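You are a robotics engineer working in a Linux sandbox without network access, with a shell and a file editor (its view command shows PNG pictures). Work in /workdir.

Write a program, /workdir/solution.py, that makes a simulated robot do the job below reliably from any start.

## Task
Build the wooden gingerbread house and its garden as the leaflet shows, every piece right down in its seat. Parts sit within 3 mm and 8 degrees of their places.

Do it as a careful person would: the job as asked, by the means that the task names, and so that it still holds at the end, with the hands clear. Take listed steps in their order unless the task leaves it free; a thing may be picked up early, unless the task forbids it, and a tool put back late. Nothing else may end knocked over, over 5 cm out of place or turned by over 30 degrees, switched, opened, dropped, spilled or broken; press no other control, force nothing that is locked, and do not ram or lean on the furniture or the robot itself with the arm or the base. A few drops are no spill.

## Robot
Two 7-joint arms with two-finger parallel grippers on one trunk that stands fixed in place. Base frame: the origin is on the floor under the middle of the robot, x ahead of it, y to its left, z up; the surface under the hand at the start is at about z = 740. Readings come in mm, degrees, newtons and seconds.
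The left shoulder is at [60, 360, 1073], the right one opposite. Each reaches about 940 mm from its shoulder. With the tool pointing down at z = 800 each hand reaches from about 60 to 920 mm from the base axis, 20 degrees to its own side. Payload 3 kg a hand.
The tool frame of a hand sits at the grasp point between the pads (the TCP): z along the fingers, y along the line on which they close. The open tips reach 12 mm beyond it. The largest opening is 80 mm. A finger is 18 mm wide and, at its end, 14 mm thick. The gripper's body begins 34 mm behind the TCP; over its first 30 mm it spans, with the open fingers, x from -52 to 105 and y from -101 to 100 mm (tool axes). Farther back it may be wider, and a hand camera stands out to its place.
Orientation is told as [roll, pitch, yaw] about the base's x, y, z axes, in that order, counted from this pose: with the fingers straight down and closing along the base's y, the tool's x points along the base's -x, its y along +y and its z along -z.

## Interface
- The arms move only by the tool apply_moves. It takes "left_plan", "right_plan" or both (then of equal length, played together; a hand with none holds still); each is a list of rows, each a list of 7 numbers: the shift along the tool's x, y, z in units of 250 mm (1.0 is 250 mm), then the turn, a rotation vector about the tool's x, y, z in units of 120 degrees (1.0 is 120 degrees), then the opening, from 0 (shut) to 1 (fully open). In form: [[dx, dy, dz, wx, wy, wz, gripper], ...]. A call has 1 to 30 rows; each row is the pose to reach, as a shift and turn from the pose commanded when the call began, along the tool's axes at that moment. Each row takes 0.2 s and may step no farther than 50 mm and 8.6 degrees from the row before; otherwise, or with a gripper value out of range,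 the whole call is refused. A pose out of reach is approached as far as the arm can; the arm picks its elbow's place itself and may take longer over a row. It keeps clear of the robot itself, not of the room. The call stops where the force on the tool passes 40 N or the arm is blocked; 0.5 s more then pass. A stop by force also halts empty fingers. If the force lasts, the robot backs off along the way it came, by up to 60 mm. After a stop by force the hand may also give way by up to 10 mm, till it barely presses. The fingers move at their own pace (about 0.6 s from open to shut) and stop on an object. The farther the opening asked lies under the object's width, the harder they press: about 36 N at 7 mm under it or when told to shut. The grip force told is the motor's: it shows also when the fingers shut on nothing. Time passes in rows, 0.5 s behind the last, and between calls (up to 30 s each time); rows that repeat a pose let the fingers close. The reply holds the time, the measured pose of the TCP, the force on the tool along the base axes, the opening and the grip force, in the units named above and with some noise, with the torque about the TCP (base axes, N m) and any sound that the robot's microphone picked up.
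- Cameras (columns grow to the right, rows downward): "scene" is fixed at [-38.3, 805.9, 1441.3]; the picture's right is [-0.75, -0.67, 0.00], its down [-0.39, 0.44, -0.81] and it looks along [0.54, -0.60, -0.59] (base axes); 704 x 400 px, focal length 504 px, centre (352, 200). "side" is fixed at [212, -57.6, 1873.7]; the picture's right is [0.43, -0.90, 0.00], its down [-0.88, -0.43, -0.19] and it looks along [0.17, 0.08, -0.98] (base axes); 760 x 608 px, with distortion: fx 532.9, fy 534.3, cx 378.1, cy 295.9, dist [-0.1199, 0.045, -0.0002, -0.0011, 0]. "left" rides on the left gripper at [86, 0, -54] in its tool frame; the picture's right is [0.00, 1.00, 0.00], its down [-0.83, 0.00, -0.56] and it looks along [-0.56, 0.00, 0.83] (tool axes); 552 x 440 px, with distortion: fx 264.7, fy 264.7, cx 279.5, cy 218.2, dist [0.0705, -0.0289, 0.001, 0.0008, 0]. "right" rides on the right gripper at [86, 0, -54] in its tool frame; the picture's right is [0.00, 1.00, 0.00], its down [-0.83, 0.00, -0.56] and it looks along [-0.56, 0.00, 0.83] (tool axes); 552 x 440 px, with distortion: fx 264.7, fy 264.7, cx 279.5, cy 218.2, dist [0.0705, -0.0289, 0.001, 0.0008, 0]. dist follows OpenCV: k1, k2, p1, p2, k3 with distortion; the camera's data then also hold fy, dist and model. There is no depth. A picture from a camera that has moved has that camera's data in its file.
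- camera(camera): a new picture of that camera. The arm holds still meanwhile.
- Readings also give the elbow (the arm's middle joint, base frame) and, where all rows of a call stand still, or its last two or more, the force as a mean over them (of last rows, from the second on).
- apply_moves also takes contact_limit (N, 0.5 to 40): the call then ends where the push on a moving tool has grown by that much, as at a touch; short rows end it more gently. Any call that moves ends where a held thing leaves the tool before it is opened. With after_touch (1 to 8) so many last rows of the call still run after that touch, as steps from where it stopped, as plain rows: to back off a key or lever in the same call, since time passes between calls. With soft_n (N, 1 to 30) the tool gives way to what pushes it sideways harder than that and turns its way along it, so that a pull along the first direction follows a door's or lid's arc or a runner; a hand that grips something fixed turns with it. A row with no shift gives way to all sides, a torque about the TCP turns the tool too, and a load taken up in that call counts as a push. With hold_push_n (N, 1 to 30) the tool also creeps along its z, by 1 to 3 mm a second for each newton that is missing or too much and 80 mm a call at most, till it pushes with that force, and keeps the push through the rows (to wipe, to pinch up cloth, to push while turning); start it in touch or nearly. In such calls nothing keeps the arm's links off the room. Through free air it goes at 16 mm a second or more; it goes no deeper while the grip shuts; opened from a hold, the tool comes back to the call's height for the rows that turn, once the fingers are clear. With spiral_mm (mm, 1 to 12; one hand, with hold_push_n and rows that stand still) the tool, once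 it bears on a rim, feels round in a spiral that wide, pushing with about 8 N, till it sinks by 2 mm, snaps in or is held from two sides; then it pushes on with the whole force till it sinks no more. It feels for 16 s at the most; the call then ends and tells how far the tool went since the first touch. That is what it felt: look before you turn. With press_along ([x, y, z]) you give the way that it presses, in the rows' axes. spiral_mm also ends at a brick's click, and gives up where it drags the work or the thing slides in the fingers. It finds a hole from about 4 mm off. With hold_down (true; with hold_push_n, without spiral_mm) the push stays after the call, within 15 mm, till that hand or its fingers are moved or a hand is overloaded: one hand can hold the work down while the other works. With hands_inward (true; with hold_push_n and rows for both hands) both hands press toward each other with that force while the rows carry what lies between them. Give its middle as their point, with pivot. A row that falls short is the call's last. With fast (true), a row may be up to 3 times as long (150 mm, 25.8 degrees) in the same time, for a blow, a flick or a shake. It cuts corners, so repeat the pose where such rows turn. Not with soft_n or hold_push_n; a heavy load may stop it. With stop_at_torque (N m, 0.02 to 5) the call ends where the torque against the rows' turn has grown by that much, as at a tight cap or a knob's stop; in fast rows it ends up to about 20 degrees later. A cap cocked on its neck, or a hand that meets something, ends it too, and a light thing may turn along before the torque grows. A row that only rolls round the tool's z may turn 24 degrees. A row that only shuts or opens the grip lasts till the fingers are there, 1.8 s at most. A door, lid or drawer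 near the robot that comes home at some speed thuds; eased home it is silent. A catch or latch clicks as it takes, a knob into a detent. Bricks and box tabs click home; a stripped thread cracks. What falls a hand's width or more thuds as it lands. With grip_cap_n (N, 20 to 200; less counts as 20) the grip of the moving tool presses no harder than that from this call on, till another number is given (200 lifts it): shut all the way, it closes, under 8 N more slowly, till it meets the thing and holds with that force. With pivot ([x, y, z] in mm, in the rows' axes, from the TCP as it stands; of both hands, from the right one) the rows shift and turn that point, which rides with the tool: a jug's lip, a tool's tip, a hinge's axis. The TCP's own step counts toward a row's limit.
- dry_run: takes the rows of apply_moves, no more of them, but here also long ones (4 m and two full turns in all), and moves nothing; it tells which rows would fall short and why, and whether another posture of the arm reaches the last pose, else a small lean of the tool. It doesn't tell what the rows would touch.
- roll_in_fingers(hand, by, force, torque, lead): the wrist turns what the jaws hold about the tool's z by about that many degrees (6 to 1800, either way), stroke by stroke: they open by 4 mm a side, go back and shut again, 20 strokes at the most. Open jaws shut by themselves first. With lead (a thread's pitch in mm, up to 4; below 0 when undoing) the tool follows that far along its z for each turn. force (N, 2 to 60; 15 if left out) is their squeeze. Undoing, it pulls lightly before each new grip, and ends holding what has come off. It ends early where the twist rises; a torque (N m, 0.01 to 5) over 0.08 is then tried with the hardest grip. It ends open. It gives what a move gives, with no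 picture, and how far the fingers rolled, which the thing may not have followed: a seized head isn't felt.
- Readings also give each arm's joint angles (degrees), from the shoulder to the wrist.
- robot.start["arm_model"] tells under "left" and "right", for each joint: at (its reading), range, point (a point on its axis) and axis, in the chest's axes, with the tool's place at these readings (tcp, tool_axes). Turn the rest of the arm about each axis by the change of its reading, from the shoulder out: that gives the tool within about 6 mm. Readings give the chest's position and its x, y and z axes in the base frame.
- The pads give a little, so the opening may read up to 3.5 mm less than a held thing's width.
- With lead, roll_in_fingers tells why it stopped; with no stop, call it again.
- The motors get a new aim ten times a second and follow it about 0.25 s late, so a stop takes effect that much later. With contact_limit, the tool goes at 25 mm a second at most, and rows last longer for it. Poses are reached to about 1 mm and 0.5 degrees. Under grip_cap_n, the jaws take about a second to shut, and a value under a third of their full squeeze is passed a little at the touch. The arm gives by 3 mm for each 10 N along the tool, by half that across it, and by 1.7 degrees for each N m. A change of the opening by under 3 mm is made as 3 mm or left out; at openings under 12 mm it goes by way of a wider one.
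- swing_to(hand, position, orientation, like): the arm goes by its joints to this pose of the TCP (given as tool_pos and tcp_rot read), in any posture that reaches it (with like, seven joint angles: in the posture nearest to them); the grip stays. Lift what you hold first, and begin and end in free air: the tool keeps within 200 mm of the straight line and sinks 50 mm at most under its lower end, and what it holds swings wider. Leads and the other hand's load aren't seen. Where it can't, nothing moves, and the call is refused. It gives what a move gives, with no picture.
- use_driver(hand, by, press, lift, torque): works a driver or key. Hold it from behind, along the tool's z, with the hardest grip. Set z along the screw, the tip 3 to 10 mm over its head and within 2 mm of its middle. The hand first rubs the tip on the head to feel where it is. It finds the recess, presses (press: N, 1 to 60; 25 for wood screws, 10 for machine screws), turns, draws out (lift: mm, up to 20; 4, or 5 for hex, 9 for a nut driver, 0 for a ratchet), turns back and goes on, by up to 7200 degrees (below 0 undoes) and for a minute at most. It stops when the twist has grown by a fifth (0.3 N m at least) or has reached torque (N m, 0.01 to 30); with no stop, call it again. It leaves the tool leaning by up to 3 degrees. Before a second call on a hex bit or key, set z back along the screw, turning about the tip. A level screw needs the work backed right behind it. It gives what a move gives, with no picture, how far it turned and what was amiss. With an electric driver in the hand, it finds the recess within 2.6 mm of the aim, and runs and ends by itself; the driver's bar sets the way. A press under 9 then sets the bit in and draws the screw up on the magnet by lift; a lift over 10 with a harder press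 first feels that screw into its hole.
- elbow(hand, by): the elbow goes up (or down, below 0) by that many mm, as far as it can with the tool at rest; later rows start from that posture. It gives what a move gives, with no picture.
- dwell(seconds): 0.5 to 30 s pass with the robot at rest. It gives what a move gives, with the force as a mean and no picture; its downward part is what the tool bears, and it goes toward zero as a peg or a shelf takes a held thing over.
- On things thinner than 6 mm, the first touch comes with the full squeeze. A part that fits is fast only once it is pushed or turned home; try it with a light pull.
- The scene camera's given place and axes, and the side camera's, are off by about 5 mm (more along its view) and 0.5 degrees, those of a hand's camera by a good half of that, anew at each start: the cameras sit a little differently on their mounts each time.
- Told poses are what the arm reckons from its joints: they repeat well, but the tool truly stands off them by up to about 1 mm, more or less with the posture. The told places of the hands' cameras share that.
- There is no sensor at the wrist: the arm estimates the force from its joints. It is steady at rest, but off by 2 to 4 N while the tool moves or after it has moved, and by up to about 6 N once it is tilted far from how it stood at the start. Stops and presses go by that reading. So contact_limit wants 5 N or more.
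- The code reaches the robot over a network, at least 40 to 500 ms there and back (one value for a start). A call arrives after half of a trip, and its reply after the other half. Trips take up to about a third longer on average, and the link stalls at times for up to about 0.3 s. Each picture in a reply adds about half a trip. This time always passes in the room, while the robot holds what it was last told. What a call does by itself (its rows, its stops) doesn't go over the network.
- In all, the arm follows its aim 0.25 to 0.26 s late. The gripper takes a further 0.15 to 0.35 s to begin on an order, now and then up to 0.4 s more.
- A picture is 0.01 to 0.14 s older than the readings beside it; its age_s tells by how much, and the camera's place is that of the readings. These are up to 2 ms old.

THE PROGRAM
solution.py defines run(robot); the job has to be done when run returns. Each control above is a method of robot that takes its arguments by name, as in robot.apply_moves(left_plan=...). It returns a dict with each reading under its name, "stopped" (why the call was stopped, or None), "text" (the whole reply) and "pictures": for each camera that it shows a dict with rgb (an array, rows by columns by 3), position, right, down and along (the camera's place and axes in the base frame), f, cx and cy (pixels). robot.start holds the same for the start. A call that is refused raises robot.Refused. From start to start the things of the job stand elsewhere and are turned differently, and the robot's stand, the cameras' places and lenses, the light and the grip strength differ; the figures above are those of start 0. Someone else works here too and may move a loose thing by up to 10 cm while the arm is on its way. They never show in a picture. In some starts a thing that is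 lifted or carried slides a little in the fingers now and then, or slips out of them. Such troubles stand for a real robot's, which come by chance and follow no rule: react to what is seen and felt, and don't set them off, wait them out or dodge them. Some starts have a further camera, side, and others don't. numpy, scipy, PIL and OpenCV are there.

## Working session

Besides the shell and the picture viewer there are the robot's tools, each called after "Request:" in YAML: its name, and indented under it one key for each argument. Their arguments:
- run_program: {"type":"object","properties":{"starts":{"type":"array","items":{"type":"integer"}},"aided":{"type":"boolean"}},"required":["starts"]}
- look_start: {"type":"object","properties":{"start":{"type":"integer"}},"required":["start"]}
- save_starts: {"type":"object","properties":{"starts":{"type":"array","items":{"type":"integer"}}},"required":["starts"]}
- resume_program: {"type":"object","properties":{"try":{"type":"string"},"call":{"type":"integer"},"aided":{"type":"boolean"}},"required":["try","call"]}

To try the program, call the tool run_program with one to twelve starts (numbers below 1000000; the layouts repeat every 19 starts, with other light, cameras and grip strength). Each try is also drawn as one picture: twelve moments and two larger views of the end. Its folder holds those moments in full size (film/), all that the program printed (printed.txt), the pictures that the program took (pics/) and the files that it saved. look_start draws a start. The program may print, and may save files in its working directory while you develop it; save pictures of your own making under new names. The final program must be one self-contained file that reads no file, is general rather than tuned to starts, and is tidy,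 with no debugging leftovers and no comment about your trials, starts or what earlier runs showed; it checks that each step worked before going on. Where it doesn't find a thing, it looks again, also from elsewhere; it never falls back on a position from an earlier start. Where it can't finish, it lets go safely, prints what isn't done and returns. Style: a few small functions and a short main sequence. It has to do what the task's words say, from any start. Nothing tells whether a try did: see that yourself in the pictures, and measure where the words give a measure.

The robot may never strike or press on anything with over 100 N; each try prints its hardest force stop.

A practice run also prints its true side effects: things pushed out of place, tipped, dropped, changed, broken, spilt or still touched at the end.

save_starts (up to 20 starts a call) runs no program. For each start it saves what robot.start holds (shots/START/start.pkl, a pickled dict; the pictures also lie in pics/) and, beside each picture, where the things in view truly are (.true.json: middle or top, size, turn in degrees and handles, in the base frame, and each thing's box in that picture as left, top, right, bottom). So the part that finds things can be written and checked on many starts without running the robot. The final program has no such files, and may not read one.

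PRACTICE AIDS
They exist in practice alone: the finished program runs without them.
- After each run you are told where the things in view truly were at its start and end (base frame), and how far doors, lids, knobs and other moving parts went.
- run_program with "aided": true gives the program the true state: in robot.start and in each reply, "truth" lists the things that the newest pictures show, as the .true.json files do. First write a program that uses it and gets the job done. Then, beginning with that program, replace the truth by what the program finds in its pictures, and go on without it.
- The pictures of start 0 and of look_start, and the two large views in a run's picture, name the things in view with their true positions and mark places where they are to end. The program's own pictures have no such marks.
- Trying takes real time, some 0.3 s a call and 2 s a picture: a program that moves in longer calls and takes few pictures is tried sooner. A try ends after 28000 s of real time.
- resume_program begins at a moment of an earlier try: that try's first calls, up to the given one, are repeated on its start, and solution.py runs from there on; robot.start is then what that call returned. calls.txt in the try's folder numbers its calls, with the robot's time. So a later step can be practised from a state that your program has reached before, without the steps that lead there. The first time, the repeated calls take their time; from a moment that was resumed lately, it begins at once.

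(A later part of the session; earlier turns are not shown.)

```bash
cd /workdir/dev; ls -la; wc -l *.py; cat build.sh; cat p1_geo.py
```

```text
total 236
drwxr-xr-x 3 agent agent  4096 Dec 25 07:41 .
drwxr-xr-x 7 agent agent  4096 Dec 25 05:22 ..
-rw-r--r-- 1 agent agent  1853 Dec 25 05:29 ba0.py
-rwxr-xr-x 1 agent agent   422 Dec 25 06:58 build.sh
-rw-r--r-- 1 agent agent  1477 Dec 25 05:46 cal0.pkl
-rw-r--r-- 1 agent agent  2456 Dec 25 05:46 cal0.py
-rw-r--r-- 1 agent agent  2789 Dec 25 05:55 cal1.pkl
-rw-r--r-- 1 agent agent  1909 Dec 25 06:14 cal2.pkl
-rw-r--r-- 1 agent agent  4238 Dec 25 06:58 d_debug.py
-rw-r--r-- 1 agent agent  3983 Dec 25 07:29 dbg.py
-rw-r--r-- 1 agent agent  2279 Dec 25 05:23 lib0.py
-rw-r--r-- 1 agent agent  1323 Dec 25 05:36 meas.py
-rw-r--r-- 1 agent agent   886 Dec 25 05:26 mont.py
drwxr-xr-x 2 agent agent  4096 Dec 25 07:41 old1
-rw-r--r-- 1 agent agent   647 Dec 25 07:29 ovs.py
-rw-r--r-- 1 agent agent  8848 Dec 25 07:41 p1_geo.py
-rw-r--r-- 1 agent agent  7820 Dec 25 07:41 p2_models.py
-rw-r--r-- 1 agent agent 19323 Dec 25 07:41 p3_vision.py
-rw-r--r-- 1 agent agent  7341 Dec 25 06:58 p4_arm.py
-rw-r--r-- 1 agent agent  7900 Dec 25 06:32 p5_plan.py
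-rw-r--r-- 1 agent agent 22747 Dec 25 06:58 p6_task.py
-rw-r--r-- 1 agent agent   354 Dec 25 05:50 t1.py
-rw-r--r-- 1 agent agent  1037 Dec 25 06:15 t10.py
-rw-r--r-- 1 agent agent  1423 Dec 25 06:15 t11.py
-rw-r--r-- 1 agent agent  1879 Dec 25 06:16 t12.py
-rw-r--r-- 1 agent agent  1633 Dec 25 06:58 t13.py
-rw-r--r-- 1 agent agent   475 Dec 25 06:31 t14.py
-rw-r--r-- 1 agent agent   668 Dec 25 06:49 t15.py
-rw-r--r-- 1 agent agent  1590 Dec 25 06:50 t16.py
-rw-r--r-- 1 agent agent   545 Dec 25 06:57 t17.py
-rw-r--r-- 1 agent agent  1005 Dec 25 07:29 t18.py
-rw-r--r-- 1 agent agent   515 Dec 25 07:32 t19.py
-rw-r--r-- 1 agent agent  1660 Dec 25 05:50 t2.py
-rw-r--r-- 1 agent agent   328 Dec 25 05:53 t3.py
-rw-r--r-- 1 agent agent   742 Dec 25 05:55 t4.py
-rw-r--r-- 1 agent agent  1839 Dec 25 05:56 t5.py
-rw-r--r-- 1 agent agent  1732 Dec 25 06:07 t6.py
-rw-r--r-- 1 agent agent  3003 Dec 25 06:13 t7.py
-rw-r--r-- 1 agent agent   603 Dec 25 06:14 t8.py
-rw-r--r-- 1 agent agent  1004 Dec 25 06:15 t9.py
-rw-r--r-- 1 agent agent   922 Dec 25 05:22 tri.py
-rw-r--r-- 1 agent agent  1115 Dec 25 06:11 x_cal.py
-rw-r--r-- 1 agent agent  1037 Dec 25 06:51 x_reach.py
    31 ba0.py
    45 cal0.py
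    68 d_debug.py
    64 dbg.py
    35 lib0.py
    22 meas.py
    15 mont.py
    12 ovs.py
   205 p1_geo.py
   145 p2_models.py
   331 p3_vision.py
   135 p4_arm.py
   153 p5_plan.py
   440 p6_task.py
     8 t1.py
    18 t10.py
    19 t11.py
    26 t12.py
    30 t13.py
    11 t14.py
    12 t15.py
    20 t16.py
     6 t17.py
    18 t18.py
     8 t19.py
    24 t2.py
     5 t3.py
    16 t4.py
    36 t5.py
    25 t6.py
    39 t7.py
    12 t8.py
    20 t9.py
    18 tri.py
    20 x_cal.py
    20 x_reach.py
  2112 total
#!/bin/bash
# ./build.sh -> debug build; ./build.sh final -> tidy build
cd /workdir/dev
if [ "$1" = final ]; then cat p[1-9]_*.py | grep -v '#D$' > ../solution.py; else cat p[1-9]_*.py d_debug.py > ../solution.py; fi
if [ "$1" = resume ]; then echo "RESUME = '$(base64 -w0 ../runs/$2/state$(printf %04d $3).pkl)'" >> ../solution.py; fi
python -c "import ast;ast.parse(open('../solution.py').read())"; wc -l ../solution.py
"""Builds the wooden gingerbread house and its garden in the leaflet's order.

Lengths are in mm and angles in degrees; poses are 4 x 4 matrices in the base frame unless named otherwise.
"""
import collections
import copy
import functools
import itertools

import cv2
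import numpy as np
from scipy.spatial import ConvexHull
from scipy.spatial.transform import Rotation

X, Y, Z = np.eye(3)
RANDOM = np.random.default_rng(0)


class Trouble(Exception):
    """A step did not work out."""


# ---------------------------------------------------------------- poses and solids

def pose(position=(0, 0, 0), rotation=None):
    result = np.eye(4)
    result[:3, 3] = position
    if rotation is not None:
        result[:3, :3] = rotation
    return result


def shift(x=0.0, y=0.0, z=0.0):
    return pose((x, y, z))


def turn(axis, degrees):
    return pose(rotation=cv2.Rodrigues(np.radians(degrees) * np.asarray(axis, float))[0])


def inverse(frame):
    return pose(-frame[:3, :3].T @ frame[:3, 3], frame[:3, :3].T)


def apply(frame, points):
    return points @ frame[:3, :3].T + frame[:3, 3]


def twist(frame):
    """The shift and the rotation vector of a pose."""
    return np.r_[frame[:3, 3], Rotation.from_matrix(frame[:3, :3]).as_rotvec(degrees=True)]


def untwist(six):
    return shift(*six[:3]) @ turn(six[3:], 1)


def unit(vectors):
    return vectors / (np.linalg.norm(vectors, axis=-1, keepdims=True) + 1e-12)


def dot(a, b):
    return np.einsum('...i,...i->...', a, b)


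def box(xs, ys, zs):
    return np.array(list(itertools.product(*[(-s, s) if np.isscalar(s) else s for s in (xs, ys, zs)])), float)


def slab(outline, half=3.0):
    """A plate with this outline in x and z."""
    return np.array([(x, y, z) for x, z in outline for y in (-half, half)], float)


def circle(x, y, radius, corners=24):
    angles = np.arange(corners) * 2 * np.pi / corners
    return np.c_[x + radius * np.cos(angles), y + radius * np.sin(angles)]


def rectangle(x, y, half_x, half_y):
    return np.array([(-1, -1), (1, -1), (1, 1), (-1, 1)]) * (half_x, half_y) + (x, y)


def lathe(profile):
    return np.array([(*point, z) for radius, z in profile for point in circle(0, 0, radius)])


def dome(radius, foot, top):
    return lathe([(radius, foot)] + [(radius * np.cos(a), top - radius + radius * np.sin(a))
                                     for a in np.radians([0, 18, 36, 54, 72, 86])])


def peg(half_x, half_y, length, chamfer=1.0):
    return np.r_[box(half_x, half_y, (chamfer - length, 0)), box(half_x - chamfer, half_y - chamfer, (-length, 0))]


class Solids:
    """A union of convex bodies, each given by its corners."""

    def __init__(self, bodies):
        self.hulls = [ConvexHull(corners) for corners in bodies]
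        planes = [np.unique(hull.equations.round(5) + 0.0, axis=0) for hull in self.hulls]
        self.planes = np.concatenate(planes)
        self.first = np.cumsum([0] + [len(p) for p in planes[:-1]])
        self.corners = np.concatenate([hull.points[hull.vertices] for hull in self.hulls])
        self.middle = (self.corners.min(0) + self.corners.max(0)) / 2
        self.radius = np.linalg.norm(self.corners - self.middle, axis=1).max()

    def distances(self, points):
        """Each point's distance from each body, below zero inside."""
        return np.maximum.reduceat(points @ self.planes[:, :3].T + self.planes[:, 3], self.first, axis=1)

    def entry(self, eye, points, margin=-0.15):
        """After what share of the way from the eye to each point these bodies, grown by the margin, are met; else 1."""
        rays = points - eye
        share = np.clip(dot(self.middle - eye, rays) / dot(rays, rays), 0, 1)
        near = np.linalg.norm(eye + rays * share[:, None] - self.middle, axis=1) < self.radius + 3
        rate = rays[near] @ self.planes[:, :3].T + 1e-9
        cross = -(self.planes[:, :3] @ eye + self.planes[:, 3] - margin) / rate
        enter = np.maximum.reduceat(np.where(rate < 0, cross, 0), self.first, axis=1)
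        leave = np.minimum.reduceat(np.where(rate > 0, cross, 1), self.first, axis=1)
        result = np.ones(len(points))
        result[near] = np.where(enter < leave, enter, 1).min(1, initial=1)
        return result


class Shape(Solids):
    """Coloured bodies and the marks on them, with points spread over their faces and edges.

    A mark is (frame, outline, sign): an anticlockwise outline in that frame's x-y plane, with
    sign 1 where its inside is the lighter and -1 where it is the darker.
    """

    def __init__(self, bodies, marks=(), step=2.0):
        super().__init__([corners for _, corners in bodies])
        self.step = step
        faces = [self._face_points(k, colour) for k, (colour, _) in enumerate(bodies)]
        self.points, self.normals, self.colours = map(np.concatenate, zip(*faces))
        edges = [self._edge_points(k) for k in range(len(bodies))] + [self._mark_points(*mark) for mark in marks]
        self.edges, self.tangents, self.left, self.right, self.signs = map(np.concatenate, zip(*edges))
        self.steps, self.colour = np.full(len(self.edges), step), np.bincount(self.colours).argmax()
        self.cloud = np.r_[self.corners, self.edges[self.signs == 0], self.points]
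        self.cloud = self.cloud[np.unique(np.round(self.cloud / 3), axis=0, return_index=True)[1]]

    def resting(self, down):
        """The pose in which the shape rests on the plane z = 0 with about this side down."""
        centre = np.average([hull.points.mean(0) for hull in self.hulls], 0, [hull.volume for hull in self.hulls])
        planes = ConvexHull(self.corners).equations
        depths = -(planes[:, :3] @ centre + planes[:, 3])
        face = np.argmax(planes[:, :3] @ down / depths)
        rotation = Rotation.align_vectors([-Z], [planes[face, :3]])[0].as_matrix()
        return pose(depths[face] * Z - rotation @ centre, rotation)

    def _others(self, k, points):
        return np.delete(self.distances(points), k, axis=1).min(1, initial=9)

    def _face_points(self, k, colour):
        hull = self.hulls[k]
        triangles = hull.points[hull.simplices]
        areas = np.linalg.norm(np.cross(triangles[:, 1] - triangles[:, 0], triangles[:, 2] - triangles[:, 0]), axis=1)
        faces = RANDOM.choice(len(areas), int(hull.area / (2 * self.step) ** 2) + 1, p=areas / areas.sum())
        points = np.einsum('nk,nki->ni', RANDOM.dirichlet([1, 1, 1], len(faces)), triangles[faces])
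        normals = hull.equations[faces, :3]
        keep = self._others(k, points + 0.1 * normals) > 0
        return points[keep], normals[keep], np.full(keep.sum(), colour)

    def _along(self, a, b):
        count = max(1, round(np.linalg.norm(b - a) / self.step))
        return [(a + (b - a) * (i + 0.5) / count, unit(b - a)) for i in range(count)]

    def _edge_points(self, k):
        hull, rows = self.hulls[k], []
        for face, (corners, neighbours) in enumerate(zip(hull.simplices, hull.neighbors)):
            for opposite, other in enumerate(neighbours):
                left, right = hull.equations[[face, other], :3]
                if other > face and left @ right < 0.9999:
                    rows += [(*sample, left, right) for sample in self._along(*hull.points[np.delete(corners, opposite)])]
        points, tangents, left, right = map(np.array, zip(*rows))
        keep = self._others(k, points) > -0.05
        for face, other in ((left, right), (right, left)):
            beyond = points + 0.3 * unit(other - face * dot(face, other)[:, None])
            keep &= (self._others(k, beyond - 0.1 * face) > 0) | (self._others(k, beyond + 0.1 * face) < 0)
        return points[keep], tangents[keep], left[keep], right[keep], np.zeros(keep.sum())

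    def _mark_points(self, frame, outline, sign):
        corners = apply(frame, np.c_[outline, np.zeros(len(outline))])
        rows = [sample for a, b in zip(corners, np.roll(corners, -1, 0)) for sample in self._along(a, b)]
        points, tangents = map(np.array, zip(*rows))
        normals = np.tile(frame[:3, 2], (len(points), 1))
        return points, tangents, normals, normals, np.full(len(points), float(sign))


class Assembly(Shape):
    """Shapes that move as one, each given with its pose in the whole."""

    def __init__(self, members):
        Solids.__init__(self, [apply(frame, hull.points) for shape, frame in members for hull in shape.hulls])
        self.colour = members[0][0].colour
        for names, carry in ((('points', 'edges', 'cloud'), apply),
                             (('normals', 'tangents', 'left', 'right'), lambda frame, rows: rows @ frame[:3, :3].T),
                             (('colours', 'signs', 'steps'), lambda frame, rows: rows)):
            for name in names:
                setattr(self, name, np.concatenate([carry(frame, getattr(shape, name)) for shape, frame in members]))
```

```bash
cd /workdir/dev; cat p2*.py
```

```text
# ---------------------------------------------------------------- the kit

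TABLE_Z = 740.0
DECK = 18.0                     # thickness of the base board, the tray and the rack
SLOPE = 35.0                    # of the roof
WHITE, WOOD, BROWN, ICED, RED, PINK, GREEN, BLACK = range(8)
CHROMAS = np.array([(0.2, -0.21, 0.1), (0.36, -0.46, 0.1), (0.6, -0.62, 0.16), (0.44, -0.32, 0.17),
                    (1.1, -0.27, 0.32), (0.7, 0.0, 0.3), (-0.55, -0.55, 0.32)])    # log r/g, log b/g against the table; spread
HALF_TURNS = [turn(Z, a) for a in (0, 180)]
QUARTER_TURNS = [turn(Z, a) for a in (0, 90, 180, 270)]
FACES = [turn(Z, a) @ shift(y=-3) @ turn(X, 90) for a in (0, 180)]


def mirrored(corners):
    return [corners, corners * (-1, 1, 1)]


def post_shape():
    column = np.r_[box((3.4, 10), (3.4, 10), (0, 68.5)), box((4.9, 10), (4.9, 10), (0, 70))]
    return Shape([(WHITE, box(5, 5, (0, 70))), (WHITE, peg(6, 6, 12))]
                 + [(WHITE, apply(quarter, column)) for quarter in QUARTER_TURNS])


def wall_shape():
    plate = slab([(-37.5, 0), (37.5, 0), (39.5, 2), (39.5, 86), (-39.5, 86), (-39.5, 2)])
    dots = [circle(x, z, 2.4, 8) for x in np.arange(-4, 5) * 7.0 for z in (7.5, 77.5)]
    return Shape([(BROWN, plate)], [(face, mark, 1) for face in FACES for mark in dots + [rectangle(0, 44, 19.8, 17.4)]])


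def gable_shape():
    bodies = [slab([(-47.5, 0), (47.5, 0), (49.5, 2), (49.5, 72), (-49.5, 72), (-49.5, 2)]), box(7.4, 3, (72, 119.3))]
    bodies += mirrored(slab([(7.4, 72), (86.6, 72), (7.4, 127.5)]))
    bodies += mirrored(slab([(77.6, 72), (90, 72), (90, 81.2), (83.1, 86), (77.6, 78.3)]))
    dots = [circle(side * (14.1 + 7.05 * k), 117.5 - 4.93 * k, 2.4, 8) for k in range(9) for side in (-1, 1)]
    dots += [circle(0, 84.5, 12.2), circle(-30, 30, 4, 12), circle(30, 30, 4, 12)]
    return Shape([(BROWN, body) for body in bodies], [(face, mark, 1) for face in FACES for mark in dots])


def beam_shape():
    keel = np.r_[box(7, 41.5, (-3, 0)), box(7, 39.5, (-6, 0))]
    return Shape([(WHITE, box(7, 60, (0, 20))), (WHITE, keel)], [(shift(z=20), rectangle(0, 0, 3.85, 3.85), -1)])


def roof_shape():
    keel = np.r_[box(30, 41.5, (-3, 0)), box(30, 39.5, (-6, 0))]
    rings = [(shift(z=6), circle(x, y, radius, 16), sign) for x in np.arange(-31.5, 32, 21) for y in range(-50, 51, 20)
             for radius, sign in ((9.5, 1), (8.1, -1))]
    return Shape([(ICED, box(42, 60, (0, 6))), (ICED, keel), (RED, dome(9, 6, 26))], rings, 2.5)


def chimney_shape():
    cap = np.array([(*point, z) for x, y in rectangle(0, 0, 10, 10) for radius, z in ((1.2, 28), (2, 29.2), (2, 33.8), (1.2, 35))
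                    for point in circle(x, y, radius, 8)])
    return Shape([(RED, box(10, 10, (0, 28))), (WHITE, cap), (WHITE, peg(3.5, 3.5, 11))], step=1.5)


def lollipop_shape():
    disc = apply(shift(z=63) @ turn(X, 90), lathe([(17, -5), (17, 5)]))
    return Shape([(PINK, disc), (WHITE, box(3.5, 3.5, (0, 47))), (WHITE, peg(3.5, 3.5, 12))], step=1.5)


def gumdrop_shape():
    body = lathe([(8.9, 0), (8.9, 11.8), (8.1, 14.6), (6.9, 17), (4.7, 18.9), (2.2, 20.2)])
    return Shape([(GREEN, body), (WOOD, lathe([(2.9, -12), (3.85, -11), (3.85, 0)]))], step=1.5)


def fence_shape():
    pickets = [slab([(x - 5.5, 16), (x + 5.5, 16), (x + 5.5, 28), (x, 34), (x - 5.5, 28)]) for x in (-22.5, -7.5, 7.5, 22.5)]
    return Shape([(RED, body) for body in [box(28, 3, (0, 16)), peg(20, 3, 12)] + pickets], step=1.5)


def deck_shape(colour, outline, holes):
    plate = np.array([(*point, z) for point in outline for z in (-DECK, 0)])
    return Shape([(colour, plate)], [(pose(), hole, -1) for hole in holes], 3.0)


HOLES = {'post': rectangle(0, 0, 6.35, 6.35), 'lollipop': rectangle(0, 0, 3.85, 3.85),
         'chimney': rectangle(0, 0, 3.85, 3.85), 'gumdrop': circle(0, 0, 4.35, 12), 'fence': rectangle(0, 0, 20.35, 3.35),
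         'wall': rectangle(0, 0, 39.85, 3.35), 'gable': rectangle(0, 0, 49.85, 3.35)}
ROOF_SEAT = shift(7.4, 0, 127.5) @ turn(Y, SLOPE) @ shift(x=43.2)
SEATS = {      # on the base board, in the leaflet's order; the garden lies toward -y
    'post': [shift(x, y) for y in (80, -10) for x in (-55, 55)],
    'wall': [shift(x, 35) @ turn(Z, 90) for x in (-55, 55)],
    'gable': [shift(0, y) for y in (80, -10)],
    'beam': [shift(0, 35, 119.3)],
    'roof': [shift(0, 35) @ half @ ROOF_SEAT for half in HALF_TURNS],
    'chimney': [shift(0, 35, 139.3)],
    'lollipop': [shift(x, -45) for x in (-106, 106)],
    'gumdrop': [shift(x, y) for y in (-47, -83) for x in (-27, 27)],
    'fence': [shift(x, -87) for x in (-88, 88)]}
TRAY_SEATS = {'post': [shift(x, 35) for x in (-90, -30, 30, 90)], 'lollipop': [shift(x, 105) for x in (-50, 50)],
              'fence': [shift(x, -35) for x in (-75, 75)], 'chimney': [shift(0, -35)],
              'gumdrop': [shift(x, -105) for x in (-90, -30, 30, 90)]}
RACK_SEATS = {'wall': [shift(0, y, -13) for y in (-75, -25)], 'gable': [shift(0, y, -13) for y in (25, 75)]}


def holes(seats, kinds):
    return [HOLES[kind] + seat[:2, 3] for kind in kinds for seat in seats[kind]]


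def board_shape():
    outline = np.concatenate([circle(x, y, 12) for x, y in rectangle(0, 0, 118, 93)])
    return deck_shape(WHITE, outline, holes(SEATS, ('post', 'lollipop', 'gumdrop', 'fence')))


def leaflet_shape():
    return Shape([(WHITE, apply(turn(X, 60), box(210, (0, 297), (-1, 0)))), (WHITE, box(210, (4, 190), (0, 2)))], step=6.0)


SHAPES = {'post': post_shape(), 'wall': wall_shape(), 'gable': gable_shape(), 'beam': beam_shape(), 'roof': roof_shape(),
          'chimney': chimney_shape(), 'lollipop': lollipop_shape(), 'gumdrop': gumdrop_shape(), 'fence': fence_shape(),
          'board': board_shape(), 'leaflet': leaflet_shape(),
          'tray': deck_shape(WOOD, rectangle(0, 0, 120, 135), holes(TRAY_SEATS, TRAY_SEATS)),
          'rack': deck_shape(WOOD, rectangle(0, 0, 62.5, 100), holes(RACK_SEATS, RACK_SEATS))}
STOCK = {'board': [], 'tray': [(kind, seat) for kind in ('post', 'lollipop', 'fence') for seat in TRAY_SEATS[kind]],
         'rack': [(kind, seat) for kind in RACK_SEATS for seat in RACK_SEATS[kind]]}      # what each deck holds at first
FIXTURES = ('tray', 'rack', 'board', 'leaflet')
SYMMETRIES = {**dict.fromkeys(SEATS, HALF_TURNS), 'post': QUARTER_TURNS, 'chimney': QUARTER_TURNS,
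              'gumdrop': [turn(Z, a) for a in range(0, 360, 10)]}
DOWN_SIDES = {**dict.fromkeys(('wall', 'gable', 'lollipop', 'fence'), [Y]),
              **dict.fromkeys(('post', 'beam', 'chimney'), [-Z, X, Z]),
              'gumdrop': [-Z, X], 'roof': [-Z, Z + 0.5 * X, Z + 0.35 * Y]}
RESTS = {**{kind: np.array([SHAPES[kind].resting(side) for side in sides]) for kind, sides in DOWN_SIDES.items()},
         **dict.fromkeys(STOCK, shift(z=DECK)[None]), 'leaflet': pose()[None]}


# ---------------------------------------------------------------- the hand

OPEN = 80.0
DOWN = turn(Y, 180)             # the tool frame with the fingers straight down
MOUNT = shift(86, 0, -54) @ turn(Y, -34.2) @ turn(Z, 90)        # the hand's camera in the tool frame, as told
FINGER = Shape([(BLACK, box(9.3, (0, 14), (-7, 12))),
                (BLACK, np.r_[box(9.5, (8, 14), (-7, 0)), box(11, (12, 26), (-36, -22))])])
PALM = Shape([(BLACK, body) for body in (
    np.r_[box(22, 101, (-40, -34)), box(32, 104, (-112, -70))], box((-53, -28), 17, (-84, -43)), box(35, 92, (-152, -100)),
    slab([(73, -60), (92, -46), (110, -70), (90, -86)], 15), slab([(28, -86), (80, -68), (84, -78), (30, -99)], 7),
    lathe([(46, -100), (46, -295)]))], step=4.0)
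PALM_FACE = Solids([box(22, 101, (-40, -34))])
PADS = Shape([(BLACK, apply(half, box(8.8, (39.8, 49), (-4.8, 9.9)))) for half in HALF_TURNS], step=1.0)       # when open


def finger_frames(width):
    return [half @ shift(y=width / 2) for half in HALF_TURNS]
```

```bash
cd /workdir/dev; cat p3*.py
```

```text
# ---------------------------------------------------------------- pictures

def chroma(rgb):
    logs = np.log(rgb.astype(np.float32) + 12)
    return logs[..., ::2] - logs[..., 1:2]


class View:
    """A picture of a hand's camera, with the pose and the opening of that hand."""

    def __init__(self, picture, hand):
        self.hand, self.width = hand, hand.width
        self.image = cv2.GaussianBlur(picture['rgb'].astype(np.float32), (0, 0), 0.7)
        self.size = np.array(self.image.shape[1::-1])
        self.focal = np.array([picture['f'], picture['fy']], np.float32)
        self.centre = np.array([picture['cx'], picture['cy']], np.float32) - 0.5
        self.distortion = np.array(picture['dist'], np.float32)
        axes = Rotation.from_matrix(np.c_[picture['right'], picture['down'], picture['along']]).as_matrix()
        self.tool = hand.offset @ pose(picture['position'], axes) @ inverse(MOUNT)

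    @property
    def camera(self):
        return self.tool @ self.hand.mount

    def colours(self):
        """For each pixel and colour, 100 for a match down to -100 for none."""
        tints = chroma(self.image) - self.hand.tint.astype(np.float32)
        offs = [np.linalg.norm(tints - row[:2], axis=2) / row[2] for row in CHROMAS.astype(np.float32)]
        return np.dstack([(200 / (1 + off ** 4) - 100).astype(np.int8) for off in [*offs, self.image.max(2) / 80]])

    def grain(self):
        """For each pixel, a complex number with twice the angle of its gradient, and a size of 1 at a clear edge."""
        slopes = cv2.Sobel(self.image, -1, 1, 0, scale=1 / 8) + 1j * cv2.Sobel(self.image, -1, 0, 1, scale=1 / 8)
        grain = (slopes ** 2).sum(2) / ((np.abs(slopes) ** 2).sum(2) + 40)
        return cv2.GaussianBlur(grain.real, (0, 0), 1) + 1j * cv2.GaussianBlur(grain.imag, (0, 0), 1)

    def project(self, points):
        """Pixels of points in the camera's frame."""
        depth = np.maximum(points[..., 2], 1e-3)
        x, y = np.clip(points[..., 0] / depth, -1.6, 1.6), np.clip(points[..., 1] / depth, -1.6, 1.6)
        k1, k2, p1, p2, k3 = self.distortion
        r2 = x * x + y * y
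        radial = 1 + r2 * (k1 + r2 * (k2 + r2 * k3))
        bent = np.stack([x * radial + 2 * p1 * x * y + p2 * (r2 + 2 * x * x),
                         y * radial + 2 * p2 * x * y + p1 * (r2 + 2 * y * y)], -1)
        return (bent * self.focal + self.centre).astype(np.float32)

    def rays(self, pixels):
        """The directions in the base frame that the pixels look along, each 1 mm deep."""
        flat = cv2.undistortPoints(((pixels - self.centre) / self.focal)[:, None], np.eye(3), self.distortion)[:, 0]
        return np.c_[flat, np.ones(len(flat))] @ self.camera[:3, :3].T

    def meet(self, pixels, height):
        """The points at this height that the pixels show."""
        rays, eye = self.rays(pixels), self.camera[:3, 3]
        return eye + rays * ((height - eye[2]) / np.minimum(rays[:, 2], -1e-3))[:, None]

    def framed(self, pixels, border=4):
        return ((pixels > border) & (pixels < self.size - 1 - border)).all(-1)

    def entries(self, points, others, fingers=True):
        """For each of the other things and the hand's parts, how far along the way to each point it is met."""
        hand = [(FINGER, self.tool @ frame) for frame in finger_frames(self.width)] + [(PALM_FACE, self.tool)]
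        shares = [np.ones(len(points))]
        for solids, frame, margin in [(*o, -0.15) for o in others] + [(*o, 0.7) for o in hand * fingers]:
            shares.append(solids.entry((inverse(frame) @ self.camera)[:3, 3], apply(inverse(frame), points), margin))
        return np.array(shares)

    def shows(self, points, others=(), fingers=True):
        """Tells which points lie in the picture, clear of the hand and of other things."""
        seen = self.framed(self.project(apply(inverse(self.camera), points)))
        seen[seen] = self.entries(points[seen], others, fingers).min(0) >= 1
        return seen


class Evidence:
    """A view together with what the known things hide in it and what they account for."""

    def __init__(self, view, others=(), fingers=True):
        self.view = view
        grid = np.stack(np.meshgrid(*[np.arange(1.5, size + 2, 4) for size in view.size]), -1)
        shares = view.entries(view.camera[:3, 3] + 2000 * view.rays(grid.reshape(-1, 2)), others, fingers)
        self.depth = 2000 * shares.min(0).reshape(grid.shape[:2])
        self.colour = np.array([-1] + [shape.colour for shape, _ in others] + [-1] * 3)[shares.argmin(0)].reshape(grid.shape[:2])
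        known = np.zeros(view.image.shape[:2], np.uint8)
        for shape, frame in others:
            at, seen = self.sample(apply(inverse(view.camera) @ frame, shape.edges[facing_edges(shape, frame, view)]))
            known[at[0][seen], at[1][seen]] = 1
        self.known_edges = cv2.dilate(known, np.ones((5, 5)))

    def sample(self, points):
        """The rows and columns of points in the camera's frame, and whether nothing hides them."""
        pixels = self.view.project(points)
        column, row = np.moveaxis(np.clip(pixels + 0.5, 0, self.view.size - 1).astype(int), -1, 0)
        return (row, column), self.view.framed(pixels) & (points[..., 2] < self.depth[row // 4, column // 4] + 8)

    def colour_match(self, at, colours):
        match = self.view.colours[(*at, colours)] / np.float32(100)
        return np.where(self.colour[at[0] // 4, at[1] // 4] == colours, np.minimum(match, 0.35), match)

    def grain(self, at):
        return self.view.grain[at] * (1 - np.float32(0.7) * self.known_edges[at])

    def edge_spots(self, colour, count):
        """Pixels at random on unexplained edges of this colour, and for each another one along the edge."""
        tinted = cv2.dilate(np.uint8(self.view.colours[..., colour] > 0), np.ones((3, 3))) > 0
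        rows, columns = np.nonzero(tinted & (np.abs(self.view.grain) > 0.35) & (self.known_edges == 0))
        spots = np.c_[columns, rows][self.depth[rows // 4, columns // 4] > 110]
        spots = np.r_[spots, [self.view.size // 2]]
        _, cells, crowds = np.unique(spots // 48 @ (1, 99), return_inverse=True, return_counts=True)
        spots = RANDOM.choice(spots, count, p=crowds[cells] ** -0.5 / (crowds ** 0.5).sum())
        along = 1j * np.sqrt(self.view.grain[spots[:, 1], spots[:, 0]]) * RANDOM.choice([-3, 3], count)
        return spots, spots + np.c_[along.real, along.imag]


# ---------------------------------------------------------------- fitting shapes to edges

def facing_edges(shape, frame, view):
    """Numbers of the shape's edge points that are turned toward the camera or lie on the outline."""
    rays = unit(shape.edges - (inverse(frame) @ view.camera)[:3, 3])
    left, right = dot(shape.left, rays), dot(shape.right, rays)
    sharp = (dot(shape.left, shape.right) < 0.85) | (shape.signs != 0)
    facing = np.minimum(left, right) < np.where(shape.signs != 0, -0.25, 0)
    return np.flatnonzero(np.where(sharp, facing & (np.abs(dot(shape.tangents, rays)) < 0.97), left * right < 0))


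def visible_edges(shape, frame, view, others=()):
    index = facing_edges(shape, frame, view)
    return index[view.shows(apply(frame, shape.edges[index]), [(shape, frame), *others], shape is not PADS)]


def match_edges(shape, frame, view, index, reach):
    """Looks across each edge point for the picture's edge, up to reach pixels away.

    Gives the points and their cross directions in the shape's frame, the mm to a pixel,
    the offsets found in pixels and a weight for each.
    """
    to_camera = inverse(view.camera) @ frame
    points, sums = shape.edges[index], shape.left[index] + shape.right[index]
    rays = unit(points - inverse(to_camera)[:3, 3])
    smooth = (dot(shape.left, shape.right)[index] >= 0.85) & (shape.signs[index] == 0)
    across = unit(np.where(smooth[:, None], sums - rays * dot(sums, rays)[:, None], np.cross(rays, shape.tangents[index])))
    seen = apply(to_camera, points)
    pixels = view.project(seen)
    stride = view.project(seen + 0.2 * across @ to_camera[:3, :3].T) - pixels
    scale = 0.2 / (np.linalg.norm(stride, axis=1) + 1e-9)
    offsets = np.arange(-reach - 1, reach + 1.1, 0.5, dtype=np.float32)
    maps = pixels[:, None] + unit(stride)[:, None] * offsets[:, None]
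    profile = cv2.remap(view.image, maps.astype(np.float32), None, cv2.INTER_CUBIC, borderMode=cv2.BORDER_REPLICATE)
    change = profile[:, 2:] - profile[:, :-2]
    slope = np.linalg.norm(change, axis=2)
    before, peak, after = slope[:, :-2], slope[:, 1:-1], slope[:, 2:]
    allowed = (peak >= before) & (peak > after) & (shape.signs[index, None] * change[:, 1:-1].sum(2) <= 0)
    strength = peak ** 2 / (peak ** 2 + 8.0 ** 2) * allowed
    best = np.argmax(strength * peak ** 0.25 * np.exp(-(offsets[2:-2] / reach) ** 2), axis=1)
    at = np.arange(len(best)), best
    fraction = (after[at] - before[at]) / (2 * (2 * peak[at] - before[at] - after[at]) + 1e-6)
    return points, across, scale, offsets[2:-2][best] + 0.5 * np.clip(fraction, -1, 1), strength[at]


def edge_equations(shape, frame, view, index, reach):
    """Weighted linear equations for the twist, in the shape's frame, that lays its edges on the picture's."""
    points, across, scale, offsets, strength = match_edges(shape, frame, view, index, reach)
    noise = 0.3 + 0.25 * reach
    weight = np.sqrt(strength / (1 + (offsets / (0.35 * reach)) ** 2) ** 2 * np.minimum(1, shape.steps[index] / scale / 3)) / noise
    rows = np.c_[across, np.radians(np.cross(points, across))] / scale[:, None]
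    return rows * weight[:, None], offsets * weight, strength * (np.abs(offsets) < 1.2)


def adjoint(frame):
    """Turns a twist told in this frame into the same twist told in the outer one."""
    rotation = frame[:3, :3]
    return np.block([[rotation, np.radians(np.cross(frame[:3, 3], rotation.T).T)], [np.zeros((3, 3)), rotation]])


def fit(shape, guess, views, spread, axes=None, others=(), reaches=(6, 6, 4, 3, 2, 1.5, 1.5, 1.5), start=None):
    """Fits a shape's pose to the edges in the views.

    The pose may differ from the guess by about spread: three shifts and three turns, told in the frame
    axes. Gives the pose and the share of the shape's edges that were found.
    """
    axes = pose(apply(guess, shape.middle)) if axes is None else axes
    six = np.zeros(6) if start is None else twist(inverse(axes) @ start @ inverse(guess) @ axes)
    for turn_number, reach in enumerate(reaches):
        frame = axes @ untwist(six) @ inverse(axes) @ guess
        if turn_number % 3 == 0:
            indices = [visible_edges(shape, frame, view, others) for view in views]
        parts = [edge_equations(shape, frame, view, index, reach) for view, index in zip(views, indices) if len(index) > 3]
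        if not parts:
            return guess, 0.0
        rows, values, found = map(np.concatenate, zip(*parts))
        rows = rows @ adjoint(inverse(frame) @ axes @ shift(*six[:3]))
        prior = 1 / np.square(spread)
        six = six + np.linalg.solve(rows.T @ rows + np.diag(prior), rows.T @ values - prior * six)
    return axes @ untwist(six) @ inverse(axes) @ guess, found.sum() / (len(found) + 8)


# ---------------------------------------------------------------- searching for shapes

def jittered(frames, pivot, spread, count):
    """Copies of the poses, each shifted and turned at random about that point of it."""
    frames = np.repeat(frames, count, axis=0)
    six = RANDOM.normal(size=(len(frames), 6)) * spread * (np.arange(len(frames)) % count > 0)[:, None]
    pivots = frames[:, :3, :3] @ pivot + frames[:, :3, 3]
    frames[:, :3, :3] = Rotation.from_rotvec(six[:, 3:], degrees=True).as_matrix() @ frames[:, :3, :3]
    frames[:, :3, 3] = pivots + six[:, :3] - frames[:, :3, :3] @ pivot
    return frames


def likeness(shape, frames, evidence, detail=90):
    """How well the shape's colours and edges match the evidence, at each of many poses: 2.5 at best."""
    if len(frames) * detail > 60000:
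        return np.concatenate([likeness(shape, half, evidence, detail) for half in np.array_split(frames, 2)])
    faces = np.linspace(0, len(shape.points) - 1, detail).astype(int)
    edges = np.linspace(0, len(shape.edges) - 1, 2 * detail).astype(int)
    sharp = (dot(shape.left, shape.right)[edges] < 0.85) | (shape.signs[edges] != 0)
    sums = np.zeros((4, len(frames)))
    for shown in evidence:
        view = shown.view
        local = (inverse(view.camera) @ frames).astype(np.float32)
        near = view.framed(view.project(local[:, :3, :3] @ shape.middle + local[:, :3, 3]), -shape.radius / 2)
        rotations, origins = local[near, :3, :3].transpose(0, 2, 1), local[near, None, :3, 3]

        def turned(vectors):
            return vectors.astype(np.float32) @ rotations

        points = turned(shape.points[faces]) + origins
        at, seen = shown.sample(points)
        weight = seen * np.maximum(-dot(points, turned(shape.normals[faces])) / np.abs(points[..., 2] + 1e-3), 0)
        sums[:2, near] += (weight * shown.colour_match(at, shape.colours[faces])).sum(1), weight.sum(1)
        points, tangents = turned(shape.edges[edges]) + origins, turned(shape.tangents[edges])
        at, seen = shown.sample(points)
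        left, right = dot(points, turned(shape.left[edges])) < 0, dot(points, turned(shape.right[edges])) < 0
        weight = seen * np.where(left != right, 1, 0.5 * (sharp & left))
        along = tangents[..., :2] * points[..., 2:] - points[..., :2] * tangents[..., 2:]
        doubled = (along[..., 0] - 1j * along[..., 1]) ** 2
        sums[2:, near] += (weight * -(shown.grain(at) * doubled).real / (np.abs(doubled) + 1e-6)).sum(1), weight.sum(1)
    return sums[0] / (sums[1] + detail / 16) + 1.5 * sums[2] / (sums[3] + detail / 9)


def climb(shape, frames, evidence, spread, keep=40, rounds=6):
    """Improves the likeliest of many poses by ever smaller random steps; gives them best first."""
    frames = frames[np.argsort(-likeness(shape, frames, evidence, 14))[:40 * keep]]
    frames = frames[np.argsort(-likeness(shape, frames, evidence, 45))]
    cells = np.c_[(frames[:, :3, :3] @ shape.middle + frames[:, :3, 3]) / (4 * spread[0]), 3 * frames[:, 2, 2]]
    frames = frames[np.sort(np.unique(np.c_[cells.round(), np.arange(len(frames)) % 2], axis=0, return_index=True)[1])[:keep]]
    for scale in np.geomspace(1, 0.1, rounds):
        brood = jittered(frames, shape.middle, scale * np.asarray(spread), 16)
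        scores = likeness(shape, brood, evidence, 60).reshape(-1, 16)
        order = np.argsort(-scores.max(1))[:max(8, int(keep * (0.2 + scale)))]
        frames = brood[16 * order + scores.argmax(1)[order]]
    return frames


def placed(rotations, points, where):
    """Poses with these rotations that bring the points to where they are seen."""
    frames = np.tile(pose(), (len(rotations), 1, 1))
    frames[:, :3, :3], frames[:, :3, 3] = rotations, where - dot(rotations, points[:, None])
    return frames


def resting_guesses(shape, rest, shown, count):
    """Poses at random in which the shape, resting as told, lays one of its level edges on an edge of its colour."""
    picks = RANDOM.choice(np.flatnonzero(np.abs(shape.tangents @ rest[2, :3]) < 0.2), count)
    points, tangents = apply(rest, shape.edges[picks]), shape.tangents[picks] @ rest[:3, :3].T
    here, ahead = (shown.view.meet(pixels, points[:, 2]) for pixels in shown.edge_spots(shape.colour, count))
    yaws = np.arctan2(*(ahead - here).T[1::-1]) - np.arctan2(tangents[:, 1], tangents[:, 0])
    return placed(Rotation.from_rotvec(yaws[:, None] * Z).as_matrix(), points, here) @ rest


def tumbled_guesses(shape, shown, count):
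    """Poses at random in which the shape, turned anyhow, lays one of its edges on an edge of its colour."""
    picks = RANDOM.choice(np.flatnonzero(shape.signs == 0), count)
    spots, ahead = shown.edge_spots(shape.colour, count)
    normals = unit(np.cross(shown.view.rays(spots), shown.view.rays(ahead)))
    rotations = Rotation.from_quat(RANDOM.normal(size=(count, 4)))
    tangents = rotations.apply(shape.tangents[picks])
    aligned = Rotation.from_rotvec(unit(np.cross(normals, tangents)) * np.arcsin(dot(normals, tangents))[:, None])
    rotations = (aligned * rotations).as_matrix()
    levels = TABLE_Z + np.where(RANDOM.random(count) < 0.2, RANDOM.uniform(0, 140, count), RANDOM.choice([0, DECK], count))
    heights = levels + dot(rotations[:, 2], shape.edges[picks]) - (rotations[:, 2] @ shape.corners.T).min(1)
    return placed(rotations, shape.edges[picks], shown.view.meet(spots, heights))


def calibrate(hand, views, shape, guess):
    """Refines where the hand's camera sits, from the pads and from a deck seen from many sides; gives the deck's pose."""
    spread = np.r_[[5, 5, 5, 0.5, 0.5, 0.5], [9, 9, 1, 0.03, 0.03, 3], [0.3, 0.3, 0.3, 0.03, 0.03, 0.03] * len(views)]
    errors, mount = np.zeros(len(spread)), hand.mount
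    for reach in (8, 6, 4, 3, 2, 1.5, 1.5, 1.5):
        matrix, vector, sixes = np.diag(spread ** -2.0), -errors / spread ** 2, errors.reshape(-1, 6)
        for k, view in enumerate(map(copy.copy, views), 2):
            view.tool = view.tool @ untwist(sixes[k])
            for target, frame in ((shape, guess @ untwist(sixes[1])), (PADS, view.tool)):
                index = visible_edges(target, frame, view)
                if len(index) > 10:
                    rows, values, _ = edge_equations(target, frame, view, index, reach)
                    full = np.zeros((len(rows), len(sixes), 6))
                    full[:, 0] = -rows @ adjoint(inverse(frame) @ view.tool)
                    if target is shape:
                        full[:, 1], full[:, k] = rows, full[:, 0]
                    full, weight = full.reshape(len(rows), -1), 1 if target is shape else 2 / len(views)
                    matrix, vector = matrix + weight * full.T @ full, vector + weight * full.T @ values
        errors = errors + np.linalg.solve(matrix, vector)
        hand.mount = untwist(errors[:6]) @ mount
    return guess @ untwist(errors[6:12])


def find_pads(hand, views):
    """Finds roughly where the hand's camera sits, from the pads of the open fingers; also the table's tint."""
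    tints = np.concatenate([chroma(view.image[:280:4, ::4]).reshape(-1, 2) for view in views])
    blueness = tints[:, 1] - tints[:, 0]
    hand.tint = np.median(tints[blueness > np.percentile(blueness, 92) - 0.12], axis=0)
    view = copy.copy(views[0])
    view.image = np.mean([other.image for other in views], axis=0)
    guesses = jittered(view.tool[None], np.zeros(3), [5, 5, 5, 0, 0, 0], 3000)
    frames = climb(PADS, guesses, [Evidence(view, fingers=False)], [1.5, 1.5, 1.5, 0, 0, 0], 20)
    hand.mount = inverse(frames[0]) @ view.camera


def table_bounds(views):
    """The least and the greatest x and y at which the views show the table's top."""
    points = []
    for view in views:
        plain = np.linalg.norm(chroma(view.image[::4, ::4]) - view.hand.tint, axis=2) < 0.07
        pixels = 4 * np.argwhere(cv2.erode(plain.astype(np.uint8), np.ones((3, 3))))[:, ::-1]
        points += [view.meet(pixels, TABLE_Z)[:, :2]] if len(pixels) else []
    return np.percentile(np.concatenate(points), [0.2, 99.8], axis=0)
```

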